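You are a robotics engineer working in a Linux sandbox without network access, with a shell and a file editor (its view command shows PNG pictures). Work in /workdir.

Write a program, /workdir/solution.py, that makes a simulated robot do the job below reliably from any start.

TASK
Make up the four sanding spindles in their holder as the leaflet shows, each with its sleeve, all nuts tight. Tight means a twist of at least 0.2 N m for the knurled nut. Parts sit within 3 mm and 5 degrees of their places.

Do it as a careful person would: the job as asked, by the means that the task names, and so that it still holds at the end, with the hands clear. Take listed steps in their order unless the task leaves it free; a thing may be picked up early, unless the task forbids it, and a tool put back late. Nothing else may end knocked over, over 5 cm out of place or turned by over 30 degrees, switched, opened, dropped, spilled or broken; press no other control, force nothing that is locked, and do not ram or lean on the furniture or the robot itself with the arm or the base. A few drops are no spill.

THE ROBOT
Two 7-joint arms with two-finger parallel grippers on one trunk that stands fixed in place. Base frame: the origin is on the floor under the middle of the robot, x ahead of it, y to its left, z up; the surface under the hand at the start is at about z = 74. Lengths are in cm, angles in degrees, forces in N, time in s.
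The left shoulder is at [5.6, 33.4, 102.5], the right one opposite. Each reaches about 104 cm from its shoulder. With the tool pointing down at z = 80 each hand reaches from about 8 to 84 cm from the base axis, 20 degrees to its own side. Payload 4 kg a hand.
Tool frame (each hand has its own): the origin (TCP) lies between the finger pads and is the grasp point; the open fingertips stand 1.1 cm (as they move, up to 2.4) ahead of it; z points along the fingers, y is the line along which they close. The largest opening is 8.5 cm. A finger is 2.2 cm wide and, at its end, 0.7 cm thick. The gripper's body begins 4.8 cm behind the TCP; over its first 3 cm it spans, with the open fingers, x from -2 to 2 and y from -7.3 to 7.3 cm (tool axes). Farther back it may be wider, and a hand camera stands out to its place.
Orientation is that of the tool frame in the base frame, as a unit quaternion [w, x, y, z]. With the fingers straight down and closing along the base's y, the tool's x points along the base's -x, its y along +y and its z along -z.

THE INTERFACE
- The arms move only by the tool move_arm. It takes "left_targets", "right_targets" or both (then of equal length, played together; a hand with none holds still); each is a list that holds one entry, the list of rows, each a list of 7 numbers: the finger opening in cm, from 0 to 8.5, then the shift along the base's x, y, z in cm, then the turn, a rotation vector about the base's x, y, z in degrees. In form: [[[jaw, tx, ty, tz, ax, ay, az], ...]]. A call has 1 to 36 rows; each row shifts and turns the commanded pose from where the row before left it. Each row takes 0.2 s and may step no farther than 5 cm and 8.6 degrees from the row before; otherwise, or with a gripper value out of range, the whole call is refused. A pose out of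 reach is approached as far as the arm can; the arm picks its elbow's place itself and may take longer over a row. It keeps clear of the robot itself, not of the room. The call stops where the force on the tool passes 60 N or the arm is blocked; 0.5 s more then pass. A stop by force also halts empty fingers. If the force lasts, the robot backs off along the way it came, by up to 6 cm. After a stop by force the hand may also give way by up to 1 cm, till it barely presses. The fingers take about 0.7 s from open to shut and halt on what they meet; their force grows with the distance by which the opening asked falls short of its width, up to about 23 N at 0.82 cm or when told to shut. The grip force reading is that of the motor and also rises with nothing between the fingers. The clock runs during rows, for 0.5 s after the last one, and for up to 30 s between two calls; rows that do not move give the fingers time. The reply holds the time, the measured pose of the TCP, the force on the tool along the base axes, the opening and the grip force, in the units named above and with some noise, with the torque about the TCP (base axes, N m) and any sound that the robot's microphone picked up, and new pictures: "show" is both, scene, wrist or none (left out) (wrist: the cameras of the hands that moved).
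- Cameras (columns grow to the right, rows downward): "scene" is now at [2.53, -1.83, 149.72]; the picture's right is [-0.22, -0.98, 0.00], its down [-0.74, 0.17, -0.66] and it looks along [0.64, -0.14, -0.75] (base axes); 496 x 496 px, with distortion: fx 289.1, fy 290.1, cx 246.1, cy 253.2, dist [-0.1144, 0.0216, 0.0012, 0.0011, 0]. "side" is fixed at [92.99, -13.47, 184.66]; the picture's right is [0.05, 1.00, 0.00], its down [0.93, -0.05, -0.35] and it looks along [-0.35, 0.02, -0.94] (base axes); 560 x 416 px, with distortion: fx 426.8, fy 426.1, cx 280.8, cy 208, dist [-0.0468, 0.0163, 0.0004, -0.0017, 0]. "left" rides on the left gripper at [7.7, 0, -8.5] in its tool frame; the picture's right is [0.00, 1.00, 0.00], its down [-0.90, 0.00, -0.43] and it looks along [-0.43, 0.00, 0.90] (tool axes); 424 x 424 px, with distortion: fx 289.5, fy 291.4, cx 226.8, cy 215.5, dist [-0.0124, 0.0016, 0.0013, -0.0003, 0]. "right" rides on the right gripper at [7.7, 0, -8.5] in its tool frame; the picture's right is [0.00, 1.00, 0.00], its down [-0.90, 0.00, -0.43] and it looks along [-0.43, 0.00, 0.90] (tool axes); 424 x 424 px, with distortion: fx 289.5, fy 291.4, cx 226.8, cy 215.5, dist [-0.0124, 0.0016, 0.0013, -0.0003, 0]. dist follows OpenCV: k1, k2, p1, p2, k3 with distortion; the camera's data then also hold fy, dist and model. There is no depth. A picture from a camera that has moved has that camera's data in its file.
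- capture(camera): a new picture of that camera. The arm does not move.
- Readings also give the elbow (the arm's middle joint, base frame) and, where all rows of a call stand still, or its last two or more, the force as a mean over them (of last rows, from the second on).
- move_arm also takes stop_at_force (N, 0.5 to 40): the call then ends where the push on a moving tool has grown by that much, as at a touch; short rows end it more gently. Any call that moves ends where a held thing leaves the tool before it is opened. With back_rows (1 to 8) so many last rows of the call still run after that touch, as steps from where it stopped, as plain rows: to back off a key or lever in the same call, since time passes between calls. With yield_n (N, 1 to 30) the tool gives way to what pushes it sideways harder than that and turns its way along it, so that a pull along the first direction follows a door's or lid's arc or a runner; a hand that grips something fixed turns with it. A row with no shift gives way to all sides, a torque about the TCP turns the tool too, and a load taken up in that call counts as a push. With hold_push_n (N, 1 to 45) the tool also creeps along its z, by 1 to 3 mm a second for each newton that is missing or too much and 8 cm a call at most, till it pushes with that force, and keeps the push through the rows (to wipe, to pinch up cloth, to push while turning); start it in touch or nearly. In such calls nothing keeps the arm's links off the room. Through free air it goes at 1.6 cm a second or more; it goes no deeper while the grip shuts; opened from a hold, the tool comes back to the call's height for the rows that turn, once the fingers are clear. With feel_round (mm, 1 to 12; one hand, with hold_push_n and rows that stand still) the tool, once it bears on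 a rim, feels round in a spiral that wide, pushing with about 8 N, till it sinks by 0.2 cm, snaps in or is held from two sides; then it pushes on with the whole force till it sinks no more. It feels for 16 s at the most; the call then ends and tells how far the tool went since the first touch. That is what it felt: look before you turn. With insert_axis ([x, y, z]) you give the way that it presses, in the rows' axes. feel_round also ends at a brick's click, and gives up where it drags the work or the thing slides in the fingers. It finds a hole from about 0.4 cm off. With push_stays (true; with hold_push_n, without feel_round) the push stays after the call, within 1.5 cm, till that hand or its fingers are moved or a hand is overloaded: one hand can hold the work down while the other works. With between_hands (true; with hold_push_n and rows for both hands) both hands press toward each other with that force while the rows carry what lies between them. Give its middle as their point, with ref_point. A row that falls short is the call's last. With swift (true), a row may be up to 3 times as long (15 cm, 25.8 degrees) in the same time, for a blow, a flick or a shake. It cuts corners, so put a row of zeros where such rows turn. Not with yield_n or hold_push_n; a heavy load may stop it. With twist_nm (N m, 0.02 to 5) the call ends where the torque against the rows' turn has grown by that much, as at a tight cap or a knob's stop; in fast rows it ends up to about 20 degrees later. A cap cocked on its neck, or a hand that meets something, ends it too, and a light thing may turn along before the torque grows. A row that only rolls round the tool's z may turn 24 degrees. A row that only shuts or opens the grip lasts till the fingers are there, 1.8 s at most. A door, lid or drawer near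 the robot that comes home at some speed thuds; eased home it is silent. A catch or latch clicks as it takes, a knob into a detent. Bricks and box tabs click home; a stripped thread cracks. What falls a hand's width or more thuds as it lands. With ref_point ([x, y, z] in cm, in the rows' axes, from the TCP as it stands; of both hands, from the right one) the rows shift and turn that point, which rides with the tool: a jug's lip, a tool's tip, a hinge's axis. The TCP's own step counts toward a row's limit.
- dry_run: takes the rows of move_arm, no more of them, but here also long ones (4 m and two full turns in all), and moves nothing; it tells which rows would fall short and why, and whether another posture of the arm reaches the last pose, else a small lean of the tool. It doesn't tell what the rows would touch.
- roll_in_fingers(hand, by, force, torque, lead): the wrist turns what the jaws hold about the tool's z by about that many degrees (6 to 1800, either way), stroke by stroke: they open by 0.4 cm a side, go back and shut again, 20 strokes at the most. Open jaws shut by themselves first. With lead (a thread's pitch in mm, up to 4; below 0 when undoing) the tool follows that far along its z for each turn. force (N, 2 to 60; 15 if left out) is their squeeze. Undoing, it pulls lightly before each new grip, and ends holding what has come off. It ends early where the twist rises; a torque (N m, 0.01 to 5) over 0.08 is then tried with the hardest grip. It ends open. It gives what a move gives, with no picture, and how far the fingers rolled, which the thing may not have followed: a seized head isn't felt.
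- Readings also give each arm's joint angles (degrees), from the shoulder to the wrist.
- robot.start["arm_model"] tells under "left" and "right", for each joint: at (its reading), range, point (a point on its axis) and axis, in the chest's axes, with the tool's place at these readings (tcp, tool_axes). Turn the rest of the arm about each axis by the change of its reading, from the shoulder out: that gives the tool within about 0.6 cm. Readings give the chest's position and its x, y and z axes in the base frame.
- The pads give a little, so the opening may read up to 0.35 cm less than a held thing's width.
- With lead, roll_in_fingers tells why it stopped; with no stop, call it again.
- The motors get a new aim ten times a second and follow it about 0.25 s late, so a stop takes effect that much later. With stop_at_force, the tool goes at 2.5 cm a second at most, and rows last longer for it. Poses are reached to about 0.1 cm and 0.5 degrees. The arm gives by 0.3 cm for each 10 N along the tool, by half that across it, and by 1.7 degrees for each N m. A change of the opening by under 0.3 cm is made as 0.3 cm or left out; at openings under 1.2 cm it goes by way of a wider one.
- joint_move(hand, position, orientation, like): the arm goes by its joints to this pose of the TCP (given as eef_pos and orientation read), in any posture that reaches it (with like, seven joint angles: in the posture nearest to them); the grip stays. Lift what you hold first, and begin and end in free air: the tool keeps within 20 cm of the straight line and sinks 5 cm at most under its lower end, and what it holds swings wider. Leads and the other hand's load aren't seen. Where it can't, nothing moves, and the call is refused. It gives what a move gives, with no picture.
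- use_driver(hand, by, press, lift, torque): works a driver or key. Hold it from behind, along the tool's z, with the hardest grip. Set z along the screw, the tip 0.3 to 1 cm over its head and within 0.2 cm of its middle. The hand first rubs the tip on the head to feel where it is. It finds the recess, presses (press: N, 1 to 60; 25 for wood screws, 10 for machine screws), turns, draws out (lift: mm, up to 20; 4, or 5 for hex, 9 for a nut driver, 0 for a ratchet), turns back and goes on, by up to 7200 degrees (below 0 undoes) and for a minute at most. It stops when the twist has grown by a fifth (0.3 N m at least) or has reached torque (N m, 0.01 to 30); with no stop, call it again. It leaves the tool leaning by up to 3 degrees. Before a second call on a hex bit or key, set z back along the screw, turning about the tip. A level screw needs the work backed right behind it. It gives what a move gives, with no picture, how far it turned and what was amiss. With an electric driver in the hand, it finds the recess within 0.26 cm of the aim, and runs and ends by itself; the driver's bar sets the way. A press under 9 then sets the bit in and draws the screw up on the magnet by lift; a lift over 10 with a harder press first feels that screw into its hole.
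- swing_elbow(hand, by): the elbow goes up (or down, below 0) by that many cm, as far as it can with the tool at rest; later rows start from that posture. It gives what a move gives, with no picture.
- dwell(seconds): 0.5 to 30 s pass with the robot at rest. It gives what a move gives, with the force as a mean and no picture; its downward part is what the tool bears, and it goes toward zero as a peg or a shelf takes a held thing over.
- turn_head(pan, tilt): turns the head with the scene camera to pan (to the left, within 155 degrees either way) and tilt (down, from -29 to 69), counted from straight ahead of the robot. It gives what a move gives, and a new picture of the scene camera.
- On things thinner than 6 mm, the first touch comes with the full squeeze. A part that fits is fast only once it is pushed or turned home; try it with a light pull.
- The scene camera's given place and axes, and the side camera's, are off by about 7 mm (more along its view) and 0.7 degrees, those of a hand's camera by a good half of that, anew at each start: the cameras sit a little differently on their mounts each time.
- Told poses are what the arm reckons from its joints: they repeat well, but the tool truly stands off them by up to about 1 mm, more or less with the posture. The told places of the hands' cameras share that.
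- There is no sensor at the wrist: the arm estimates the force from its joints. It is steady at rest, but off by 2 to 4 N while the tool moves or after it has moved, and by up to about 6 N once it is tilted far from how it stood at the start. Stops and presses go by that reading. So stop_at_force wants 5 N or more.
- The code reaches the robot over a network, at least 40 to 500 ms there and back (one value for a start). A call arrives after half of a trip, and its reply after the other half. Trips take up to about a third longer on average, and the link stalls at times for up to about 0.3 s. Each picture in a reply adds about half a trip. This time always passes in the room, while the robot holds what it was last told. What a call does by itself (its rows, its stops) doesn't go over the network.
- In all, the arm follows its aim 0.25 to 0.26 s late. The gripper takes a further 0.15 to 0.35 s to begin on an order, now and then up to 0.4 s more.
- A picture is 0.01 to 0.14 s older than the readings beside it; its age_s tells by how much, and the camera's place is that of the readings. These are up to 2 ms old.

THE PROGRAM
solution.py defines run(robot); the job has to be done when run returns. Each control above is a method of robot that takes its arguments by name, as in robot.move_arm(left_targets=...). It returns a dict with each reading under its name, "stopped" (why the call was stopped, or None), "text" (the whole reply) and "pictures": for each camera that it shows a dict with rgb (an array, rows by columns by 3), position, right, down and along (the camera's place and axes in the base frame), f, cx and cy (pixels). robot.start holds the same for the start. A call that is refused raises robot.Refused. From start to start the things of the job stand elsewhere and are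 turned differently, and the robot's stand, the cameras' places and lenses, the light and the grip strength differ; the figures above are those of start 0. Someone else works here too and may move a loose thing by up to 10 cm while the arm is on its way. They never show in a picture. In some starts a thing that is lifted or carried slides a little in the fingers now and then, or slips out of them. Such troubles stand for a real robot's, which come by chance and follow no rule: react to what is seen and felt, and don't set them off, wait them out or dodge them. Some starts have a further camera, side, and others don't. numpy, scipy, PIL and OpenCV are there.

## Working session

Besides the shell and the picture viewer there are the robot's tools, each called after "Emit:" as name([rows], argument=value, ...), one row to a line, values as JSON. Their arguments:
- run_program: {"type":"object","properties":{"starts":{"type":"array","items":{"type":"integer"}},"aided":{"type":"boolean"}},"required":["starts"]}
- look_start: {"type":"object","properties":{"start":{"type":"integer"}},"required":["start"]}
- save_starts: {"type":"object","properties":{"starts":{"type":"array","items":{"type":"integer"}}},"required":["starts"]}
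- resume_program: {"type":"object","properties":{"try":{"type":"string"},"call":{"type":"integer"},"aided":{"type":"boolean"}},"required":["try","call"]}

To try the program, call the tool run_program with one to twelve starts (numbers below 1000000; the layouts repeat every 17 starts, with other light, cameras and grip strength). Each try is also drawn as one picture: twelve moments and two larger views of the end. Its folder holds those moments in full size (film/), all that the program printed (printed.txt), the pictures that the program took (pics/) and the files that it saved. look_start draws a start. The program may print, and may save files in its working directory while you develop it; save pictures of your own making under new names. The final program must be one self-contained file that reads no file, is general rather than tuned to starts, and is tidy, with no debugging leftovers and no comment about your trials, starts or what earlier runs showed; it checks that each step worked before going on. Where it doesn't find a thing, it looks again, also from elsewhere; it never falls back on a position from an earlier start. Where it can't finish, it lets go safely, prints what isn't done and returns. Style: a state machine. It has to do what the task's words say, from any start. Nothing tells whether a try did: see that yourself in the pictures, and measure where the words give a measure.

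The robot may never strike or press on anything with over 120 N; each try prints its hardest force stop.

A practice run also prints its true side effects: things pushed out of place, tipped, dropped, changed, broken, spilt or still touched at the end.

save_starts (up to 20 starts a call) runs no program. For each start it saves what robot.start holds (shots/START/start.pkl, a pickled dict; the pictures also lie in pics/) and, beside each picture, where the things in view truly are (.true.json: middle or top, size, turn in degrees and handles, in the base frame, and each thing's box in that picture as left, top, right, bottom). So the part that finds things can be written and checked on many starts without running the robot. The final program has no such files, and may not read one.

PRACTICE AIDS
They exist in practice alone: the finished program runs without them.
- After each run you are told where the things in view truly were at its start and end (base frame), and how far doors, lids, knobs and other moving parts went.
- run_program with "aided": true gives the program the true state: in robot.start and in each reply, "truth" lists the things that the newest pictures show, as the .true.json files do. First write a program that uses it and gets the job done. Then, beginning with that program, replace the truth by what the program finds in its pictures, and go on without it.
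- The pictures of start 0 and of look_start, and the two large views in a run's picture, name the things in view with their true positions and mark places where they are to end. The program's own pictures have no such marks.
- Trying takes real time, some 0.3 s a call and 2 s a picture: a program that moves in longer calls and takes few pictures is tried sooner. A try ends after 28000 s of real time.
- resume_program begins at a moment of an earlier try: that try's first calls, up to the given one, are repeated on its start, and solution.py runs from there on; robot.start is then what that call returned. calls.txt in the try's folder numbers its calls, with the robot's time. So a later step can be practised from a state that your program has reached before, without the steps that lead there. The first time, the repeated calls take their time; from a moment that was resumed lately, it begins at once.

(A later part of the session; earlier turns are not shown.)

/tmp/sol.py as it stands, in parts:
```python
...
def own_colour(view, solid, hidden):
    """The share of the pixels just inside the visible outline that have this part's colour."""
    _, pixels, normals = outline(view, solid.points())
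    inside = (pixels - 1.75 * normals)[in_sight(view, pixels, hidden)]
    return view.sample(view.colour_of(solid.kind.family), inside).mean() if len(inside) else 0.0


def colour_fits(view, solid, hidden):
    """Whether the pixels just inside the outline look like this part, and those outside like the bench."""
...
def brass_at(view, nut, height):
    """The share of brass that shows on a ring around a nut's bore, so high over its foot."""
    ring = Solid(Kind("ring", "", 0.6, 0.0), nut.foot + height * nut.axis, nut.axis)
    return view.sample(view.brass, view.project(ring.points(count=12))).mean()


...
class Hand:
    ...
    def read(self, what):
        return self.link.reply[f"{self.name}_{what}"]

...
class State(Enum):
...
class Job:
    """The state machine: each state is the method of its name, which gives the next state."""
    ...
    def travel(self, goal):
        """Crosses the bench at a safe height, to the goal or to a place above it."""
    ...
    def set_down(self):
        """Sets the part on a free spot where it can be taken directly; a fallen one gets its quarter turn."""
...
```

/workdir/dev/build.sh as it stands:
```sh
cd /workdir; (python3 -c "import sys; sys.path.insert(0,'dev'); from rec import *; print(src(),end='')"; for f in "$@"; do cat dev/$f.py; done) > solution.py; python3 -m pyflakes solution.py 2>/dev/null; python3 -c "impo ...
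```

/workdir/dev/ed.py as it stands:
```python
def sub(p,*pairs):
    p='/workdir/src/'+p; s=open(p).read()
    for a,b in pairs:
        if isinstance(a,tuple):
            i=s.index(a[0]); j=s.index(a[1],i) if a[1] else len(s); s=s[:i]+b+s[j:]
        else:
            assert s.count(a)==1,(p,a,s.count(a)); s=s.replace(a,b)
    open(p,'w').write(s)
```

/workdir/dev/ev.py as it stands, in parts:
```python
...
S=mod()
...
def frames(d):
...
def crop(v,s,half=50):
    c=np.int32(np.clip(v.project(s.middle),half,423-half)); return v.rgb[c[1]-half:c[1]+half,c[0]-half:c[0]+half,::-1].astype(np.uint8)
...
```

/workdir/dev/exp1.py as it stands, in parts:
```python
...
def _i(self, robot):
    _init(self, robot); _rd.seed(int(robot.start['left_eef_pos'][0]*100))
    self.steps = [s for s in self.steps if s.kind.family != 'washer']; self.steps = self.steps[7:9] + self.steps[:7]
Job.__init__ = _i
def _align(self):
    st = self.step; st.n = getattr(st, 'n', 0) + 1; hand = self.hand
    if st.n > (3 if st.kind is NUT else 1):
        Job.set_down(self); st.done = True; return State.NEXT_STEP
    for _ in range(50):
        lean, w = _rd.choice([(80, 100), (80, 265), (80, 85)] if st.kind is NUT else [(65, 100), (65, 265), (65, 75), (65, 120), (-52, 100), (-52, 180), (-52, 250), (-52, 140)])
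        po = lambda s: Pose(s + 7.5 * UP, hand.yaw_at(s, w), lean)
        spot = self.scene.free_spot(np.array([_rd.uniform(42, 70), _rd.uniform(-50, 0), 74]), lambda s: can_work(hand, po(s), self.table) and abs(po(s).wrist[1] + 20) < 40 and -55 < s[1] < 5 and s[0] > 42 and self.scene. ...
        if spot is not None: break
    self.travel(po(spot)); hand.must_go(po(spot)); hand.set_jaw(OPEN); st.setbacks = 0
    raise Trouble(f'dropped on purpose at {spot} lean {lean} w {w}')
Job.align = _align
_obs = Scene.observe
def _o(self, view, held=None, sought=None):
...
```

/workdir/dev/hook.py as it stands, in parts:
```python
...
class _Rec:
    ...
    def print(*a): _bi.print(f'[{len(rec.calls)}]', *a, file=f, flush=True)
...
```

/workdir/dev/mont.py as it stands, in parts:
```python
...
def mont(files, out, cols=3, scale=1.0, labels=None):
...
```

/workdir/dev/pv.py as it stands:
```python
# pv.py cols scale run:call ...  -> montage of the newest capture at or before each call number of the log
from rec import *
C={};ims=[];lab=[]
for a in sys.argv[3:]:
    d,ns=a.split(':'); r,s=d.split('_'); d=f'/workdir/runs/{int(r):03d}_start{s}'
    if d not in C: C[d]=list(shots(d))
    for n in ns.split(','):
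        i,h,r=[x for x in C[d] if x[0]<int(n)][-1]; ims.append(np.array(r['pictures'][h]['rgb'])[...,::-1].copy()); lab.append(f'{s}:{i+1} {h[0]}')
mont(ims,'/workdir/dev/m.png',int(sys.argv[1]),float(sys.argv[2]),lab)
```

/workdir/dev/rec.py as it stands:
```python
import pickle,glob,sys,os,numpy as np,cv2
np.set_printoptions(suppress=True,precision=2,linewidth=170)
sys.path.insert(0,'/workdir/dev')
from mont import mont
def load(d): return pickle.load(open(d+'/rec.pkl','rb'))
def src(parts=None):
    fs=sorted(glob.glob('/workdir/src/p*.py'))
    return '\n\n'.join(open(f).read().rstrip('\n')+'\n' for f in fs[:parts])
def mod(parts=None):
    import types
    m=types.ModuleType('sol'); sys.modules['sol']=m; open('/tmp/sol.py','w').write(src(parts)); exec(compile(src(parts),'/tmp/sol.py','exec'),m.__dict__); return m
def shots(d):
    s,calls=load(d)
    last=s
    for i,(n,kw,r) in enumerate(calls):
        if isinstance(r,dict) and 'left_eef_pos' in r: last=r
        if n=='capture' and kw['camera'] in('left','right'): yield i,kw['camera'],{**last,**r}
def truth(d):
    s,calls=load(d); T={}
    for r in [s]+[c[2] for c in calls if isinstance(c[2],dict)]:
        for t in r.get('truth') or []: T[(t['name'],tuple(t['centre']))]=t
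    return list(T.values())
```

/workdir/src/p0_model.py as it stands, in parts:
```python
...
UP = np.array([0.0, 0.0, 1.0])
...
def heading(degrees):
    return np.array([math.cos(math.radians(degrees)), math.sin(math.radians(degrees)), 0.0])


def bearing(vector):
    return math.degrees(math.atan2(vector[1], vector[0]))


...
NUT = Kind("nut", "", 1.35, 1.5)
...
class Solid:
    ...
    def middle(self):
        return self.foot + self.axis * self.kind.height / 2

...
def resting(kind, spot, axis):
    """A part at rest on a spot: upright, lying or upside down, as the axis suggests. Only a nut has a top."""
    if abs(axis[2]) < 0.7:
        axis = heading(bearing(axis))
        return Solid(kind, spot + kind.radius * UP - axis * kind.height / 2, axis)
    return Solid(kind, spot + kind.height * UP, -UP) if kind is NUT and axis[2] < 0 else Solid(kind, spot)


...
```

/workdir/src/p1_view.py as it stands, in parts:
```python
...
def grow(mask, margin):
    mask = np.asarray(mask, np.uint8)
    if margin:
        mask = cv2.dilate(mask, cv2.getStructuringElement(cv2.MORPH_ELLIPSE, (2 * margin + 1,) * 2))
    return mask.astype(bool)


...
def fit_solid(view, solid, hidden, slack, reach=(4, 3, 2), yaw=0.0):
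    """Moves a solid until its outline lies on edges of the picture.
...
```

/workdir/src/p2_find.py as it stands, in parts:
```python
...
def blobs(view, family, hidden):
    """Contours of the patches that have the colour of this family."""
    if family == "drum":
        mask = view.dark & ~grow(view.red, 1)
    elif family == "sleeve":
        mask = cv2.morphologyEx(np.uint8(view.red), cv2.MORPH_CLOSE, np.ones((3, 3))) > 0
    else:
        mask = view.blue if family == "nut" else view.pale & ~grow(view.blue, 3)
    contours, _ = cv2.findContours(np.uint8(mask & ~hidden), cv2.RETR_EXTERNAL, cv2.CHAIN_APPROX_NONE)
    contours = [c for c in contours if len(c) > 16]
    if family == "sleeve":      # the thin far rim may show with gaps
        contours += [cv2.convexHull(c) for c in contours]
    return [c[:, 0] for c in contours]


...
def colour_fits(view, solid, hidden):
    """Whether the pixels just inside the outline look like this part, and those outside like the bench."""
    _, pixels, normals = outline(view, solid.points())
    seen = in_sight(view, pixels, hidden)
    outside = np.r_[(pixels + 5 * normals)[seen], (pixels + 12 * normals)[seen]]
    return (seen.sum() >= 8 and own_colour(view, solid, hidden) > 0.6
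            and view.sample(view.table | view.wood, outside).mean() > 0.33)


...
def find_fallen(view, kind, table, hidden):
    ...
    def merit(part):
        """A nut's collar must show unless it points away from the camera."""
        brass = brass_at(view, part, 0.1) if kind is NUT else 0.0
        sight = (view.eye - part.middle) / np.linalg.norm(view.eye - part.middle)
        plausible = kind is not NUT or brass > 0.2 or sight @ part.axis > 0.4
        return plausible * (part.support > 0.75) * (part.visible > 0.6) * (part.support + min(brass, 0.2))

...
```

View /workdir/dev/m.png

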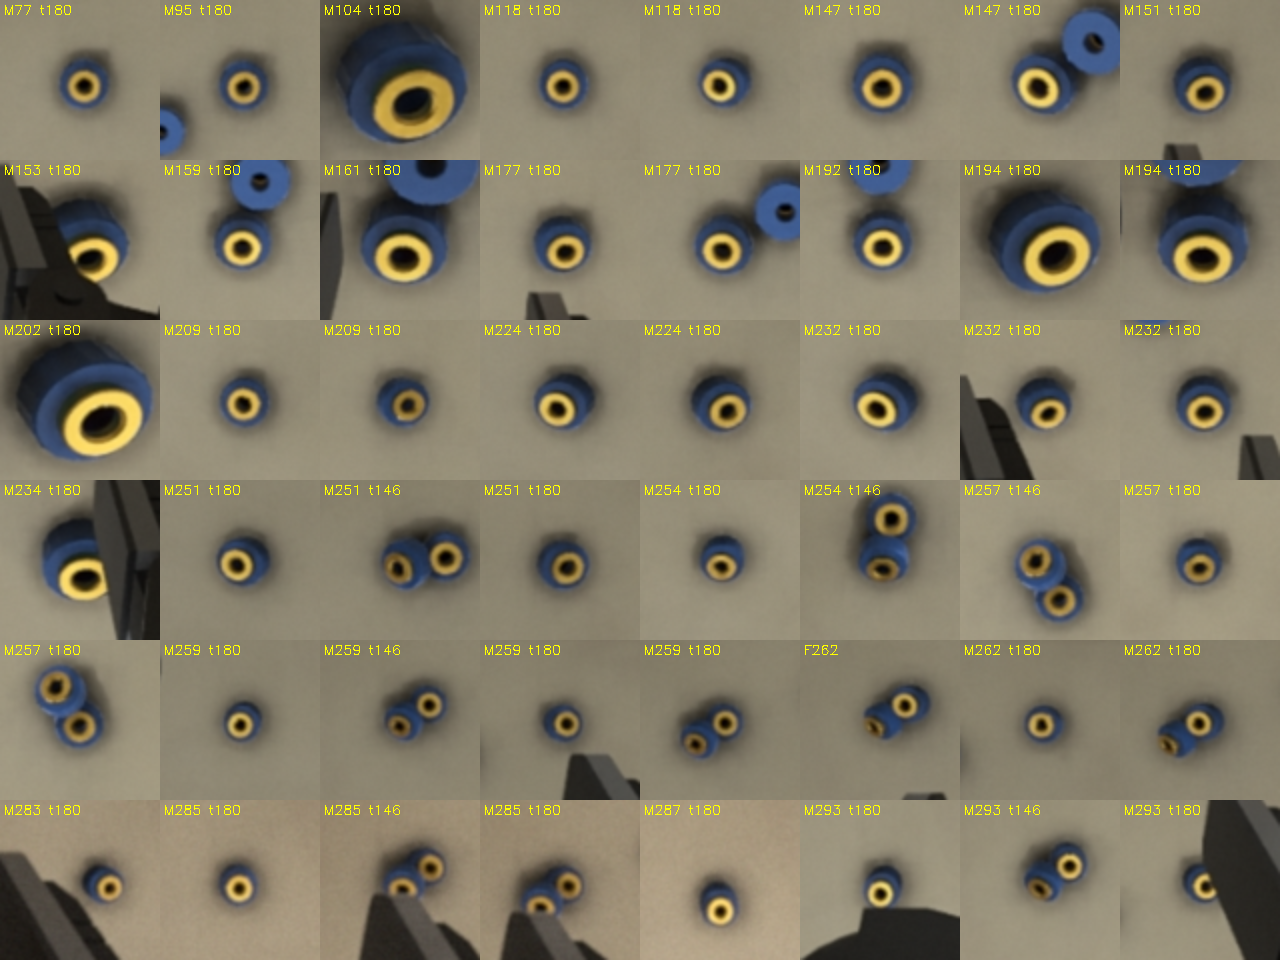

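```bash
cd /workdir; cat > /tmp/b.py <<'E'
import sys; sys.path.insert(0,'/workdir/dev')
from ev import *
ims=[]
for v,sc in frames('/workdir/runs/011_start29'):
    if v.i>260: break
    if v.i not in(77,95,104,118,147,177,194,202,209,224,251): continue
    for s in v.T:
        if s.kind is S.NUT and s.t['tilt']>170:
            hid=v.fingers|S.grow(v.brass,1)
            g=S.resting(S.NUT,np.r_[s.middle[:2],74],-S.UP); f=S.fit_solid(v,g,hid,(.3,.3,0,0,0,.05))
            print(v.i,f'd{f.middle-g.middle} g{f.grown:.2f} s{f.support:.2f} v{f.visible:.2f} own{S.own_colour(v,f,hid):.2f} br{S.brass_at(v,f,.1):.2f}',S.colour_fits(v,f,hid))
            c=crop(v,s,30); k=v.rgb.copy(); v.rgb=np.dstack([v.brass*255,v.dark*120+v.brass*135,v.blue*255]).astype(np.float32); m=crop(v,s,30); v.rgb=k
            ims+= [c,m]
mont([cv2.resize(i,None,fx=2.5,fy=2.5,interpolation=0) for i in ims[:32]],'/workdir/dev/m.png',8,1,['']*32)
E
python3 /tmp/b.py
```

```text
77 d[-0.06 -0.1   0.  ] g0.03 s1.00 v1.00 own0.54 br1.00 False
95 d[-0.11 -0.2   0.  ] g0.03 s1.00 v1.00 own0.54 br0.99 False
104 d[-0.07 -0.14  0.  ] g-0.00 s0.94 v1.00 own0.58 br1.00 False
118 d[-0.14 -0.1   0.  ] g0.02 s1.00 v1.00 own0.48 br1.00 False
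118 d[-0.11 -0.08  0.  ] g0.02 s1.00 v1.00 own0.49 br1.00 False
147 d[-0.14 -0.1   0.  ] g-0.01 s0.99 v1.00 own0.59 br1.00 False
147 d[-0.11 -0.1   0.  ] g-0.01 s0.88 v1.00 own0.59 br1.00 False
177 d[-0.21 -0.27  0.  ] g0.01 s1.00 v1.00 own0.56 br1.00 False
177 d[-0.18 -0.16  0.  ] g-0.01 s1.00 v1.00 own0.57 br1.00 False
194 d[-0.17 -0.12  0.  ] g-0.01 s1.00 v1.00 own0.60 br1.00 True
194 d[-0.11  0.    0.  ] g-0.01 s0.89 v1.00 own0.56 br1.00 False
202 d[-0.16 -0.11  0.  ] g-0.01 s0.87 v0.94 own0.56 br1.00 False
202 d[-0.1   0.01  0.  ] g-0.01 s0.77 v0.88 own0.54 br1.00 False
209 d[-0.01 -0.14  0.  ] g0.01 s1.00 v1.00 own0.42 br0.98 False
209 d[-0.07 -0.3   0.  ] g0.02 s0.92 v0.81 own0.71 br0.81 True
209 d[-0.04 -0.19  0.  ] g0.01 s1.00 v1.00 own0.55 br0.98 False
224 d[-0.15 -0.04  0.  ] g0.00 s0.86 v1.00 own0.54 br1.00 False
224 d[-0.21 -0.27  0.  ] g-0.00 s0.86 v1.00 own0.59 br0.97 False
224 d[-0.18 -0.18  0.  ] g-0.00 s1.00 v0.15 own0.74 br0.25 True
251 d[-0.12 -0.05  0.  ] g0.02 s1.00 v1.00 own0.55 br1.00 False
251 d[-0.16 -0.21  0.  ] g0.01 s1.00 v1.00 own0.55 br0.99 False
251 d[-0.12 -0.22  0.  ] g0.01 s0.78 v1.00 own0.66 br0.99 True
```

View /workdir/dev/m.png

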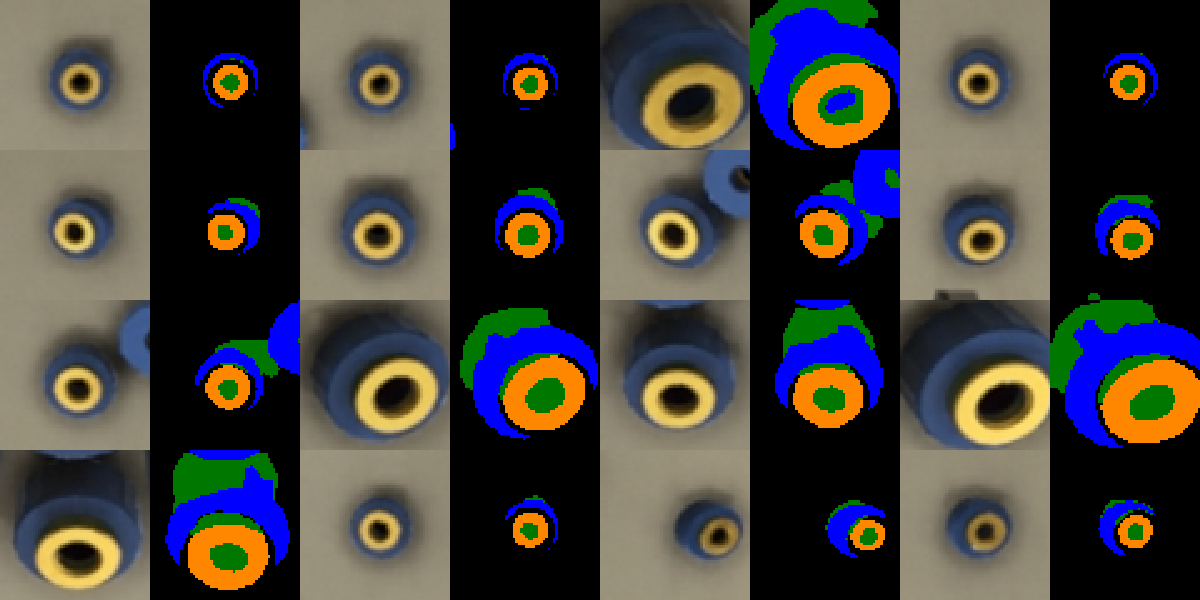

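```bash
cd /workdir; cat > /tmp/e2.py <<'E'
import sys; sys.path.insert(0,'/workdir/dev')
from ed import sub
sub('p2_find.py',
('''    else:
        mask = view.blue if family == "nut" else view.pale & ~grow(view.blue, 3)
''','''    elif family == "nut":
        mask = view.blue | grow(view.brass, 2)
    else:
        mask = view.pale & ~grow(view.blue, 3)
'''),
('''    return (seen.sum() >= 8 and own_colour(view, solid, hidden) > 0.6
''','''    least = 0.3 if solid.kind is NUT and not solid.upright else 0.6     # blue blurs away next to brass
    return (seen.sum() >= 8 and own_colour(view, solid, hidden) > least
'''),
('(part.support + min(brass, 0.2))','(part.support + brass / 2)'))
E
python3 /tmp/e2.py; python3 dev/ly.py 011_start29 70 330
python3 - <<'E'
s=open('/workdir/dev/exp1.py').read()
s=s.replace("self.steps = self.steps[7:9] + self.steps[:7]","self.steps = self.steps[7:10] + [self.steps[k] for k in (0, 3, 4)]")
s=s.replace("(3 if st.kind is NUT else 1)","(2 if st.kind is NUT else 1)")
s=s.replace("[(80, 100), (80, 265), (80, 85)] if","[(80, 100), (70, 100), (70, 85), (60, 100), (60, 265), (55, 265), (75, 265)] if")
s=s.replace("s + 7.5 * UP","s + (7.5 if lean < 70 else 9.5) * UP")
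s=s.replace("    self.travel(po(spot));","    if spot is None: Job.set_down(self); st.done = True; return State.NEXT_STEP\n    self.travel(po(spot));")
s=s.replace("_obs = Scene","_ch = Job.choose\ndef _choose(self):\n    L = self.scene.loose\n    if any(p.kind is NUT and not p.upright for p in L) and self.step.kind is NUT:\n        sc = self.scene; hid = [p for p in L if p.kind is NUT and p.upright]\n        for p in hid: p.support -= 5\n        r = _ch(self)\n        for p in hid: p.support += 5\n        return r\n    return _ch(self)\nJob.choose = _choose\n_obs = Scene")
open('/workdir/dev/exp1.py','w').write(s)
E
sh dev/build.sh trace exp1 hook
```

```text
251 FALSE nut [ 45.   -16.26  74.76] [ 0.  0. -1.] s0.75 v0.96
257 FALSE nut [ 45.13 -16.32  74.76] [ 0.  0. -1.] s0.86 v1.00
262 FALSE nut [ 45.14 -16.24  75.36] [ 0.49 -0.87  0.  ] s0.87 v0.75
285 FALSE nut [ 48.53 -25.7   75.36] [0.01 1.   0.  ] s1.00 v0.69
287 FALSE nut [37.47 -3.22 75.36] [ 1.   -0.02  0.  ] s0.83 v0.80
011_start29 found 58 shown 23
1614 solution.py
```

Emit:
run_program(starts=[17,30,25], aided=true)

```text
start 17: the program ran to its end; ended at 865 s after 521 calls; force stops 0; side effects: none; picture: runs/012_start17/film.png
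truly, at the start (base frame, cm): thin sanding sleeve middle [52.8, -11.8, 76.5], turned 155.0 degrees; small sanding sleeve middle [63.2, -38.7, 76.5], turned -38.0 degrees; small rubber drum middle [55.6, -63.7, 76.5], turned -25.0 degrees; small washer middle [64.1, 24.6, 76.3], turned -92.0 degrees; medium sanding sleeve middle [73.1, -28.2, 76.5], turned 171.0 degrees; medium rubber drum middle [68.9, -62.1, 76.5], turned -45.0 degrees; medium washer middle [63.9, 18.8, 76.3], turned -92.0 degrees; large sanding sleeve middle [48.2, -26.0, 76.5], turned -55.0 degrees; large rubber drum middle [73.1, -36.5, 76.5], turned -57.0 degrees; large washer middle [64.3, 30.9, 76.3], turned -92.0 degrees; knurled nut middle [72.0, -20.8, 74.7], turned -12.0 degrees; knurled nut middle [78.3, 15.3, 74.7], turned 112.0 degrees; knurled nut middle [52.6, 29.6, 74.7], turned 155.0 degrees; knurled nut middle [44.9, 3.3, 74.7], turned 26.0 degrees; washer stand middle [64.0, 22.4, 75.4], turned -92.0 degrees
truly, at the end (base frame, cm): thin sanding sleeve middle [39.1, -2.0, 76.5], turned 19.0 degrees; small sanding sleeve middle [36.9, -22.0, 76.5], turned 142.0 degrees; small rubber drum middle [49.1, -2.1, 76.5], turned 136.0 degrees; small washer middle [64.1, 24.6, 76.3], turned -92.0 degrees; medium sanding sleeve middle [73.1, -28.2, 76.5], turned 171.0 degrees; medium rubber drum middle [68.9, -62.1, 76.5], turned -45.0 degrees; medium washer middle [63.9, 18.8, 76.3], turned -92.0 degrees; large sanding sleeve middle [48.2, -26.0, 76.5], turned -55.0 degrees; large rubber drum middle [73.1, -36.5, 76.5], turned -57.0 degrees; large washer middle [64.3, 30.9, 76.3], turned -92.0 degrees; knurled nut middle [43.0, -14.0, 74.7], turned 80.0 degrees; knurled nut middle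 [78.3, 15.3, 74.7], turned 112.0 degrees; knurled nut middle [52.6, 29.6, 74.7], turned 155.0 degrees; knurled nut middle [53.5, -16.3, 75.4], turned 141.0 degrees; washer stand middle [64.0, 22.4, 75.4], turned -92.0 degrees

start 30: the program ran to its end; ended at 1145 s after 696 calls; force stops 0; side effects: none; picture: runs/012_start30/film.png
truly, at the start (base frame, cm): thin sanding sleeve middle [62.0, -11.2, 76.5], turned 58.0 degrees; small sanding sleeve middle [30.2, -22.8, 76.5], turned -160.0 degrees; small rubber drum middle [70.6, -36.5, 76.5], turned 91.0 degrees; small washer middle [46.0, 17.4, 76.3], turned -97.0 degrees; medium sanding sleeve middle [57.8, -49.5, 76.5], turned -10.0 degrees; medium rubber drum middle [42.8, -47.0, 76.5], turned 3.0 degrees; medium washer middle [45.3, 11.7, 76.3], turned -97.0 degrees; large sanding sleeve middle [67.3, -28.8, 76.5], turned 138.0 degrees; large rubber drum middle [59.0, -66.2, 76.5], turned 104.0 degrees; large washer middle [46.7, 23.7, 76.3], turned -97.0 degrees; knurled nut middle [63.2, 12.7, 74.7], turned -112.0 degrees; knurled nut middle [46.9, -20.7, 74.7], turned 43.0 degrees; knurled nut middle [35.0, 16.8, 74.7], turned 89.0 degrees; knurled nut middle [66.5, 34.1, 74.7], turned 158.0 degrees; washer stand middle [45.8, 15.2, 75.4], turned -97.0 degrees; leaflet middle [86.1, -14.3, 87.3], turned -82.0 degrees
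truly, at the end (base frame, cm): thin sanding sleeve middle [64.9, -10.2, 76.5], turned -146.0 degrees; small sanding sleeve middle [29.0, -8.0, 76.5], turned -77.0 degrees; small rubber drum middle [39.0, -4.0, 76.5], turned -172.0 degrees; small washer middle [46.0, 17.4, 76.3], turned -97.0 degrees; medium sanding sleeve middle [57.8, -49.5, 76.5], turned -10.0 degrees; medium rubber drum middle [42.8, -47.0, 76.5], turned 3.0 degrees; medium washer middle [45.3, 11.7, 76.3], turned -97.0 degrees; large sanding sleeve middle [67.3, -28.8, 76.5], turned 138.0 degrees; large rubber drum middle [59.0, -66.2, 76.5], turned 104.0 degrees; large washer middle [46.7, 23.7, 76.3], turned -97.0 degrees; knurled nut middle [63.5, -12.6, 75.4], turned -152.0 degrees; knurled nut middle [46.9, -20.7, 74.7], turned 43.0 degrees; knurled nut middle [39.1, -26.1, 75.3], turned 2.0 degrees; knurled nut middle [38.9, -14.0, 74.7], turned -178.0 degrees; washer stand middle [45.8, 15.2, 75.4], turned -97.0 degrees

start 25: the program ran to its end; ended at 1127 s after 664 calls; force stops 0; side effects: none; picture: runs/012_start25/film.png
truly, at the start (base frame, cm): thin sanding sleeve middle [56.1, -1.5, 76.5], turned 122.0 degrees; small sanding sleeve middle [76.5, -60.2, 76.5], turned 130.0 degrees; small rubber drum middle [73.7, -21.4, 76.5], turned 14.0 degrees; small washer middle [74.5, 9.3, 76.3], turned -98.0 degrees; medium sanding sleeve middle [38.1, -53.8, 76.5], turned 33.0 degrees; medium rubber drum middle [62.2, -48.0, 76.5], turned -38.0 degrees; medium washer middle [73.8, 3.6, 76.3], turned -98.0 degrees; large sanding sleeve middle [72.7, -35.1, 76.5], turned 81.0 degrees; large rubber drum middle [67.5, -72.3, 76.5], turned 89.0 degrees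; large washer middle [75.4, 15.6, 76.3], turned -98.0 degrees; knurled nut middle [47.4, -21.9, 74.7], turned -107.0 degrees; knurled nut middle [43.7, -13.2, 74.7], turned -39.0 degrees; knurled nut middle [57.4, 20.1, 74.7], turned -83.0 degrees; knurled nut middle [52.5, -11.9, 74.7], turned -91.0 degrees
truly, at the end (base frame, cm): thin sanding sleeve middle [53.0, 0.0, 76.5], turned 156.0 degrees; small sanding sleeve middle [49.0, -36.0, 76.5], turned 6.0 degrees; small rubber drum middle [43.0, -18.0, 76.5], turned 78.0 degrees; small washer middle [74.5, 9.3, 76.3], turned -98.0 degrees; medium sanding sleeve middle [38.1, -53.8, 76.5], turned 33.0 degrees; medium rubber drum middle [62.2, -48.0, 76.5], turned -38.0 degrees; medium washer middle [73.8, 3.6, 76.3], turned -98.0 degrees; large sanding sleeve middle [72.7, -35.1, 76.5], turned 81.0 degrees; large rubber drum middle [67.5, -72.3, 76.5], turned 89.0 degrees; large washer middle [75.4, 15.6, 76.3], turned -98.0 degrees; knurled nut middle [49.0, -9.9, 74.7], turned -69.0 degrees; knurled nut middle [39.1, -16.0, 75.4], turned 17.0 degrees; knurled nut middle [57.4, 20.1, 74.7], turned -83.0 degrees; knurled nut middle [49.0, -26.0, 74.7], turned -55.0 degrees
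```

```bash
cd /workdir; for s in 17 25 30; do echo "## $s"; grep -v -E ' (recover|approach|grasp|search|survey|calibrate) |sees|choose .*F\[' runs/012_start$s/log.txt | sed 's/ on the [a-z]* spindle//; s/ F\[.*//; s/the right hand stopped: stopped in //' | cut -c1-125 | grep -v -E 'measure_held.*tilt 0.0|let go|set_down|l0 c0' | head -70; done
```

```text
## 17
[73] t130 next_step ===== nut
[88] nut: dropped on purpose at [ 43.   -14.    74.04] lean 60 w 100
[108] nut: dropped on purpose at [ 43.   -14.    74.04] lean 80 w 100
[112] t192 choose right [ 43.23 -14.18  75.54] w156 l-30 c0.0
[121] t205 measure_held [ 43.26 -14.16  75.54] d[ 0.06  0.01 -0.04] tilt 180.0 g-0.04 s0.69 v0.69 o2.64 gf40.2
[131] t226 choose right [ 37.11 -24.66  75.39] w103 l-30 c0.2
[142] t240 measure_held [ 37.06 -24.61  75.39] d[-0.1   0.    0.06] tilt 90.0 g-0.06 s0.72 v0.68 o2.59 gf39.4
[170] t291 next_step ===== nut
[183] nut: dropped on purpose at [ 43.   -16.    74.04] lean 60 w 100
[187] t317 choose right [40.92 -9.45 75.54] w165 l-30 c0.0
[191] nut: the part is not as it was seen
[193] t326 choose right [ 43.09 -14.71  75.54] w156 l-30 c0.0
[201] t337 measure_held [ 43.43 -15.31  75.54] d[ 0.03 -0.   -0.02] tilt 180.0 g-0.03 s0.63 v0.71 o2.68 gf39.9
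[211] t359 choose right [ 37.06 -24.73  75.39] w103 l-30 c0.2
[219] t371 measure_held [ 38.21 -24.75  75.39] d[-0.17 -0.    0.1 ] tilt 90.0 g-0.04 s0.71 v0.72 o2.68 gf40.4
[243] nut: dropped on purpose at [45.   -8.   74.04] lean 80 w 100
[269] t459 next_step ===== nut
[282] nut: dropped on purpose at [ 43.   -14.    74.04] lean 80 w 100
[300] nut: dropped on purpose at [ 43.   -14.    74.04] lean 80 w 100
[323] t548 next_step ===== small drum
[341] small drum: dropped on purpose at [ 47.   -38.    74.04] lean -52 w 140
[345] t579 choose right [ 44.45 -39.31  75.29] w317 l-30 c1.0
[359] t598 measure_held [ 44.41 -39.33  75.29] d[-0.03 -0.04  0.02] tilt 90.0 g-0.01 s0.98 v0.57 o2.35 gf5.2
[391] t658 next_step ===== thin sleeve
[408] thin sleeve: dropped on purpose at [ 53.   -32.    74.04] lean 65 w 75
[413] t689 choose right [ 53.44 -32.89  74.85] w254 l-30 c0.4
[426] t704 measure_held [ 53.5  -32.88  74.85] d[ 0.02 -0.04 -0.01] tilt 90.0 g0.01 s0.89 v0.56 o1.63 gf12.1
[459] t761 next_step ===== small sleeve
[476] small sleeve: dropped on purpose at [ 49.   -44.    74.04] lean -52 w 100
[480] t792 choose right [ 47.82 -46.18  75.49] w275 l-30 c0.5
[489] t806 measure_held [ 47.84 -46.16  75.49] d[-0.03 -0.01  0.02] tilt 90.0 g0.04 s1.00 v0.61 o2.88 gf11.6
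[520] t862 next_step ===== None
[520] All four spindles are made up and their nuts are tight.
[521] t865 finish right [ 32.97 -56.08 101.94]
## 25
[67] t121 next_step ===== nut
[84] nut: dropped on purpose at [ 51.   -28.    74.01] lean 80 w 100
[89] t156 choose right [ 50.69 -28.71  75.51] w106 l-30 c0.2
[97] nut: the part does not sit in the fingers as it should
[107] t190 choose right [ 49.13 -22.77  75.36] w102 l-30 c0.2
[116] t204 measure_held [ 48.65 -22.95  75.36] d[-0.02 -0.    0.01] tilt 90.0 g-0.02 s0.71 v0.65 o2.65 gf26.6
[143] nut: dropped on purpose at [ 43.   -14.    74.01] lean 80 w 100
[147] t259 choose right [ 42.48 -14.35  75.51] w165 l-30 c0.0
[158] t274 measure_held [ 42.48 -14.39  75.51] d[-0.02  0.01  0.01] tilt 180.0 g-0.02 s0.63 v0.65 o2.65 gf27.1
[168] t296 choose right [ 39.28 -16.74  75.36] w103 l-30 c0.2
[172] nut: the part is not as it was seen
[183] nut: the fingers shut to 0.00 cm, not on the part
[185] t323 choose right [ 39.29 -16.72  75.36] w100 l-30 c2.2
[189] nut: the part is not as it was seen
[208] t362 next_step ===== nut
[208] t362 choose right [ 39.17 -16.78  75.36] w108 l-30 c0.2
[212] nut: the part is not as it was seen
[231] nut: dropped on purpose at [ 49.   -26.    74.01] lean 75 w 265
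[236] t409 choose right [ 43.63 -18.43  75.51] w244 l-30 c0.2
[249] t429 measure_held [ 43.67 -18.43  75.51] d[ 0.08  0.01 -0.05] tilt 180.0 g-0.08 s0.61 v0.74 o2.68 gf27.2
[255] nut: row 8 (right hand): the held thing left the tool; the commanded pose is now the measured one
[259] t451 choose right [ 39.27 -16.77  75.36] w104 l-30 c2.2
[263] nut: the part is not as it was seen
[278] nut: dropped on purpose at [ 43.   -40.    74.01] lean 60 w 265
[282] t496 choose right [ 39.41 -47.58  75.51] w126 l-30 c0.1
[295] t512 measure_held [ 39.38 -47.56  75.51] d[-0.07 -0.1   0.04] tilt 180.0 g-0.02 s0.63 v0.65 o2.68 gf26.7
[300] nut: row 4 (right hand): the held thing left the tool; the commanded pose is now the measured one
[304] t530 choose right [36.69 -7.27 75.51] w175 l-30 c0.0
[314] t544 measure_held [36.7  -7.45 75.51] d[-0.01 -0.02  0.  ] tilt 180.0 g-0.02 s0.65 v0.65 o2.65 gf26.7
[324] t565 choose right [ 49.03 -22.73  75.36] w102 l-30 c0.2
[335] t580 measure_held [ 49.14 -22.72  75.36] d[ 0.06 -0.03 -0.04] tilt 90.0 g-0.04 s0.65 v0.64 o2.65 gf26.4
[364] t632 next_step ===== nut
[364] t632 choose right [ 39.26 -16.85  75.36] w103 l-30 c0.2
[368] nut: the part is not as it was seen
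[385] nut: dropped on purpose at [ 49.   -22.    74.01] lean 80 w 100
[390] t676 choose right [ 39.23 -16.72  75.36] w103 l-30 c2.2
[394] nut: the part is not as it was seen
[409] nut: dropped on purpose at [ 49.   -26.    74.01] lean 55 w 265
[414] t720 choose right [ 39.25 -16.75  75.36] w103 l-30 c4.2
[419] nut: the part is not as it was seen
[443] t765 next_step ===== small drum
[443] t765 choose right [ 73.62 -21.39  74.01] w175 l10 c3.0
[476] small drum: dropped on purpose at [ 43.   -32.    74.01] lean 65 w 75
[480] t825 choose right [ 45.25 -40.06  75.26] w247 l-30 c0.3
[490] t839 measure_held [ 45.33 -40.12  75.26] d[-0.   -0.02  0.  ] tilt 90.0 g-0.03 s0.98 v0.57 o2.37 gf6.8
[522] t896 next_step ===== thin sleeve
[537] thin sleeve: dropped on purpose at [ 49.   -36.    74.01] lean -52 w 100
[541] t925 choose right [ 48.29 -38.27  74.82] w97 l-30 c0.2
[553] t940 measure_held [ 48.27 -38.32  74.82] d[-0.11 -0.05  0.06] tilt 90.0 g0.03 s0.98 v0.53 o1.64 gf12.7
[583] t993 next_step ===== small sleeve
[583] t993 choose right [ 76.48 -60.07  74.01] w175 l20 c3.5
[617] small sleeve: dropped on purpose at [ 49.   -36.    74.01] lean 65 w 265
[622] t1057 choose right [ 49.05 -38.57  75.46] w84 l-30 c0.3
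[635] t1074 measure_held [ 49.06 -38.61  75.46] d[ 0.01 -0.   -0.  ] tilt 90.0 g0.03 s1.00 v0.64 o2.89 gf9.8
[663] t1124 next_step ===== None
[663] All four spindles are made up and their nuts are tight.
[664] t1127 finish right [ 33.03 -56.11 102.03]
## 30
[67] t120 next_step ===== nut
[67] t120 choose left [63.19 12.74 73.99] w165 l0 c2.5
[111] nut: dropped on purpose at [ 65.   -18.    73.99] lean 70 w 85
[137] nut: dropped on purpose at [ 65.   -18.    73.99] lean 70 w 85
[142] t243 choose left [34.99 16.88 73.99] w95 l10 c3.3
[191] t323 next_step ===== nut
[205] nut: dropped on purpose at [ 69.   -46.    73.99] lean 55 w 265
[227] nut: dropped on purpose at [ 67.   -18.    73.99] lean 70 w 100
[232] t389 choose right [ 66.7  -19.56  75.49] w106 l-30 c0.3
[245] t408 measure_held [ 66.8  -19.64  75.49] d[ 0.05  0.05 -0.03] tilt 180.0 g-0.02 s0.65 v0.65 o2.62 gf21.6
[255] t430 choose right [31.46 -6.63 75.34] w102 l-30 c0.2
[259] nut: the part is not as it was seen
[263] nut: the part is not as it was seen
[264] t444 choose right [31.21 -6.9  75.34] w105 l-30 c2.2
[268] nut: the part is not as it was seen
[272] nut: the part is not as it was seen
[273] t459 choose left [31.21 -6.8  75.34] w187 l0 c2.5
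[291] t484 measure_held [31.23 -6.81 75.34] d[-0.03  0.   -0.  ] tilt 90.0 g-0.10 s0.65 v0.69 o2.7 gf22.0
[300] t502 choose right [ 39.5  -10.55  75.34] w90 l-30 c0.3
[315] t525 measure_held [ 39.53 -10.51  75.34] d[ 0.01  0.02 -0.01] tilt 90.0 g-0.03 s0.86 v0.64 o2.62 gf21.5
[346] t577 next_step ===== nut
[350] nut: the part is not as it was seen
[373] nut: dropped on purpose at [ 69.   -46.    73.99] lean 75 w 265
[397] nut: dropped on purpose at [65.   -2.   73.99] lean 70 w 100
[402] t662 choose right [65.6  -3.25 75.49] w86 l-30 c0.3
[413] t680 measure_held [65.72 -3.32 75.49] d[ 0.01  0.01 -0.  ] tilt 180.0 g-0.07 s0.75 v0.69 o2.62 gf21.7
[423] t701 choose right [ 39.03 -26.82  75.34] w103 l-30 c0.3
[427] nut: the part is not as it was seen
[429] t713 choose left [66.41 34.1  73.99] w85 l0 c4.4
[478] t793 next_step ===== small drum
[494] small drum: dropped on purpose at [ 43.   -38.    73.99] lean -52 w 180
[498] t823 choose right [ 40.5  -37.66  75.24] w181 l-30 c0.2
[508] t835 measure_held [ 40.54 -37.65  75.24] d[ 0.06 -0.02 -0.03] tilt 90.0 g-0.03 s1.00 v0.60 o2.39 gf3.7
[537] t886 next_step ===== thin sleeve
[554] thin sleeve: dropped on purpose at [ 67.   -18.    73.99] lean 65 w 100
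[559] t919 choose right [ 66.75 -19.23  74.8 ] w104 l-30 c0.2
[572] t936 measure_held [ 66.75 -19.42  74.8 ] d[-0.09 -0.02  0.05] tilt 90.0 g0.04 s0.95 v0.54 o1.67 gf8.3
[603] t988 next_step ===== small sleeve
[603] t988 choose left [ 30.13 -22.78  73.99] w165 l0 c2.5
[644] small sleeve: dropped on purpose at [ 61.   -36.    73.99] lean -52 w 250
[648] t1062 choose right [ 61.25 -38.53  75.44] w252 l-30 c1.6
[659] t1077 measure_held [ 61.21 -38.37  75.44] d[-0.1   0.05  0.06] tilt 90.0 g0.07 s0.94 v0.62 o2.93 gf6.0
[691] t1136 next_step ===== None
[691] All four spindles are made up and their nuts are tight.
[696] t1145 finish right [ 33.   -55.93 101.97]
```

```bash
cd /workdir; python3 dev/ly.py '012*' 70 480 | cut -c1-100 | head -50; cp dev/m.png dev/m2.png; python3 dev/pv.py 5 0.65 12_25:170,172,179,181,183 12_30:259,263,350,427 12_17:191
```

```text
215 FALSE nut [ 38.17 -24.01  74.81] [0. 0. 1.] s0.66 v1.00
012_start17 found 22 shown 14
172 FALSE nut [ 39.14 -16.25  74.78] [0. 0. 1.] s0.71 v1.00
189 FALSE nut [ 39.14 -16.21  74.78] [0. 0. 1.] s0.75 v1.00
212 FALSE nut [ 39.17 -16.31  74.78] [0. 0. 1.] s0.72 v1.00
263 FALSE nut [ 39.14 -16.24  74.78] [0. 0. 1.] s0.71 v1.00
306 FALSE nut [ 38.67 -16.35  74.78] [0. 0. 1.] s0.66 v1.00
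348 FALSE nut [ 49.05 -21.92  75.38] [0.06 1.   0.  ] s0.91 v0.69
368 FALSE nut [ 39.15 -16.24  74.78] [0. 0. 1.] s0.71 v1.00
394 FALSE nut [ 39.16 -16.23  74.78] [0. 0. 1.] s0.74 v1.00
419 FALSE nut [ 39.18 -16.23  74.78] [0. 0. 1.] s0.75 v1.00
012_start25 found 41 shown 11
259 FALSE nut [30.92 -6.43 74.73] [0. 0. 1.] s0.70 v1.00
268 FALSE nut [30.88 -6.38 74.73] [0. 0. 1.] s0.69 v1.00
305 FALSE nut [ 46.8  -20.47  75.33] [-0.86  0.52  0.  ] s1.00 v0.61
427 FALSE nut [ 39.09 -26.26  74.73] [0. 0. 1.] s0.68 v1.00
012_start30 found 17 shown 11
```

View /workdir/dev/m.png

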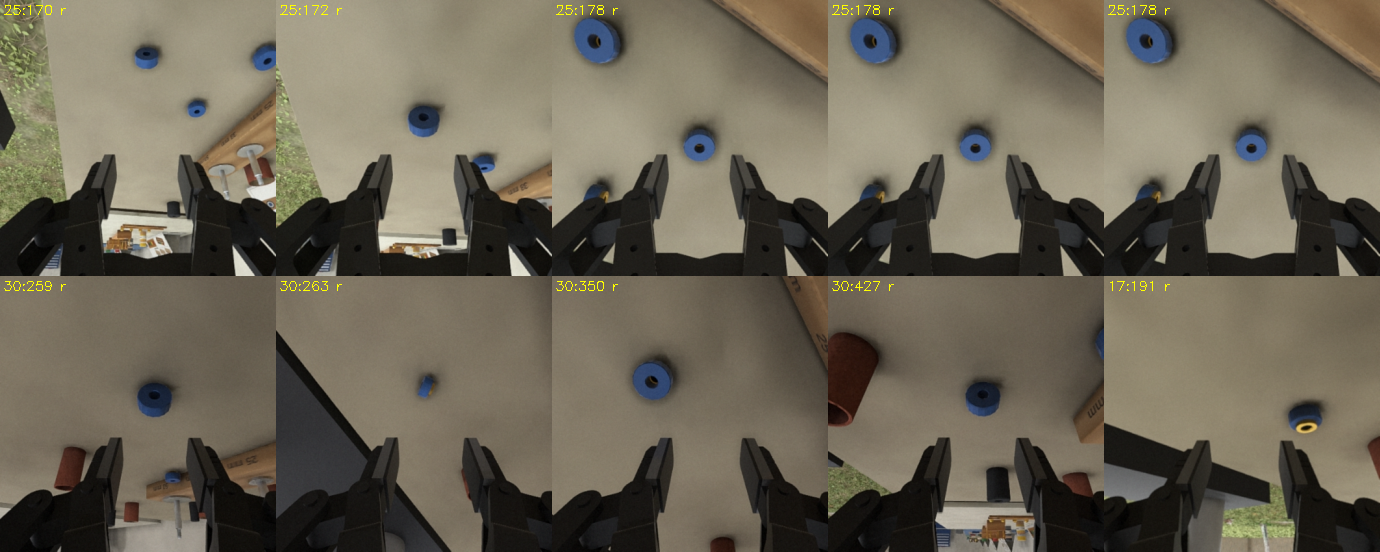

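View /workdir/dev/m2.png

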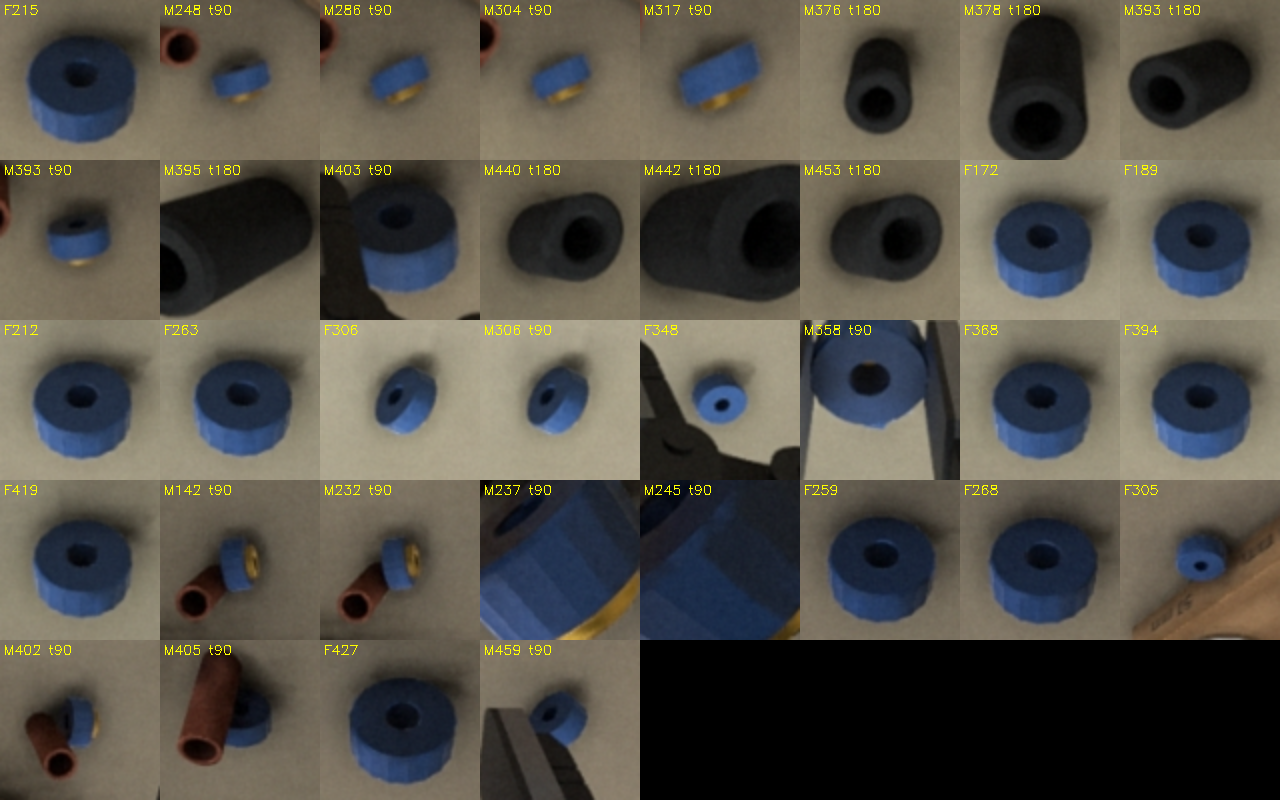

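```bash
cd /workdir; cat > /tmp/b.py <<'E'
import sys; sys.path.insert(0,'/workdir/dev')
from ev import *
ims=[]
for d,ii in(('17',(248,286,304,317,393)),('30',(142,232,402,263)),('25',(170,))):
  for v,sc in frames('/workdir/runs/012_start'+d):
    if v.i>max(ii): break
    if v.i not in ii: continue
    for s in v.T:
        if s.kind is S.NUT and 80<s.t['tilt']<100:
            hid=v.fingers|S.grow(v.brass,1); F=[]
            for y in range(0,360,15):
                g=S.resting(S.NUT,np.r_[s.middle[:2],74],S.heading(y)); f=S.fit_solid(v,g,hid,(.3,.3,0,6,0,.05),yaw=y); F.append((f.support+S.brass_at(v,f,.1)/2,y,f))
            f=max(F)[2]
            print(v.i,f'd{f.middle-g.middle} y{S.bearing(f.axis):.0f} g{f.grown:.2f} s{f.support:.2f} v{f.visible:.2f} own{S.own_colour(v,f,hid):.2f} br{S.brass_at(v,f,.1):.2f} {S.brass_at(v,f,0):.2f}',S.colour_fits(v,f,hid))
            c=crop(v,s,30); k=v.rgb.copy(); v.rgb=np.dstack([v.brass*255,v.dark*120+v.brass*135,v.blue*255]).astype(np.float32); m=crop(v,s,30); v.rgb=k
            ims+= [c,m]
mont([cv2.resize(i,None,fx=2.5,fy=2.5,interpolation=0) for i in ims[:32]],'/workdir/dev/m.png',8,1,['']*32)
E
python3 /tmp/b.py
```

```text
248 d[0.25 0.31 0.  ] y-129 g0.02 s1.00 v1.00 own0.73 br0.00 0.00 True
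286 d[-0.02  0.03  0.  ] y42 g0.05 s0.56 v1.00 own0.80 br0.72 0.37 True
304 d[ 0.02 -0.01  0.  ] y57 g0.04 s0.59 v0.99 own0.81 br0.84 0.34 True
317 d[ 0.   -0.03  0.  ] y55 g0.04 s0.69 v1.00 own0.81 br0.83 0.36 True
393 d[-0.07  0.03  0.  ] y54 g-0.00 s0.99 v1.00 own0.80 br0.00 0.00 True
142 d[-0.14  0.06  0.  ] y113 g0.05 s0.98 v0.80 own0.76 br1.00 0.97 True
232 d[-0.12  0.06  0.  ] y115 g0.04 s0.95 v0.81 own0.69 br1.00 0.85 True
263 d[0. 0. 0.] y-15 g0.00 s0.00 v0.00 own0.00 br0.00 0.00 False
263 d[-0.02 -0.08  0.  ] y125 g0.04 s0.91 v1.00 own0.90 br0.60 0.56 True
402 d[-0.02 -0.08  0.  ] y120 g0.02 s0.85 v1.00 own0.70 br0.00 0.00 True
170 d[-0.21  0.37  0.  ] y-70 g0.01 s1.00 v1.00 own0.85 br0.00 0.00 True
```

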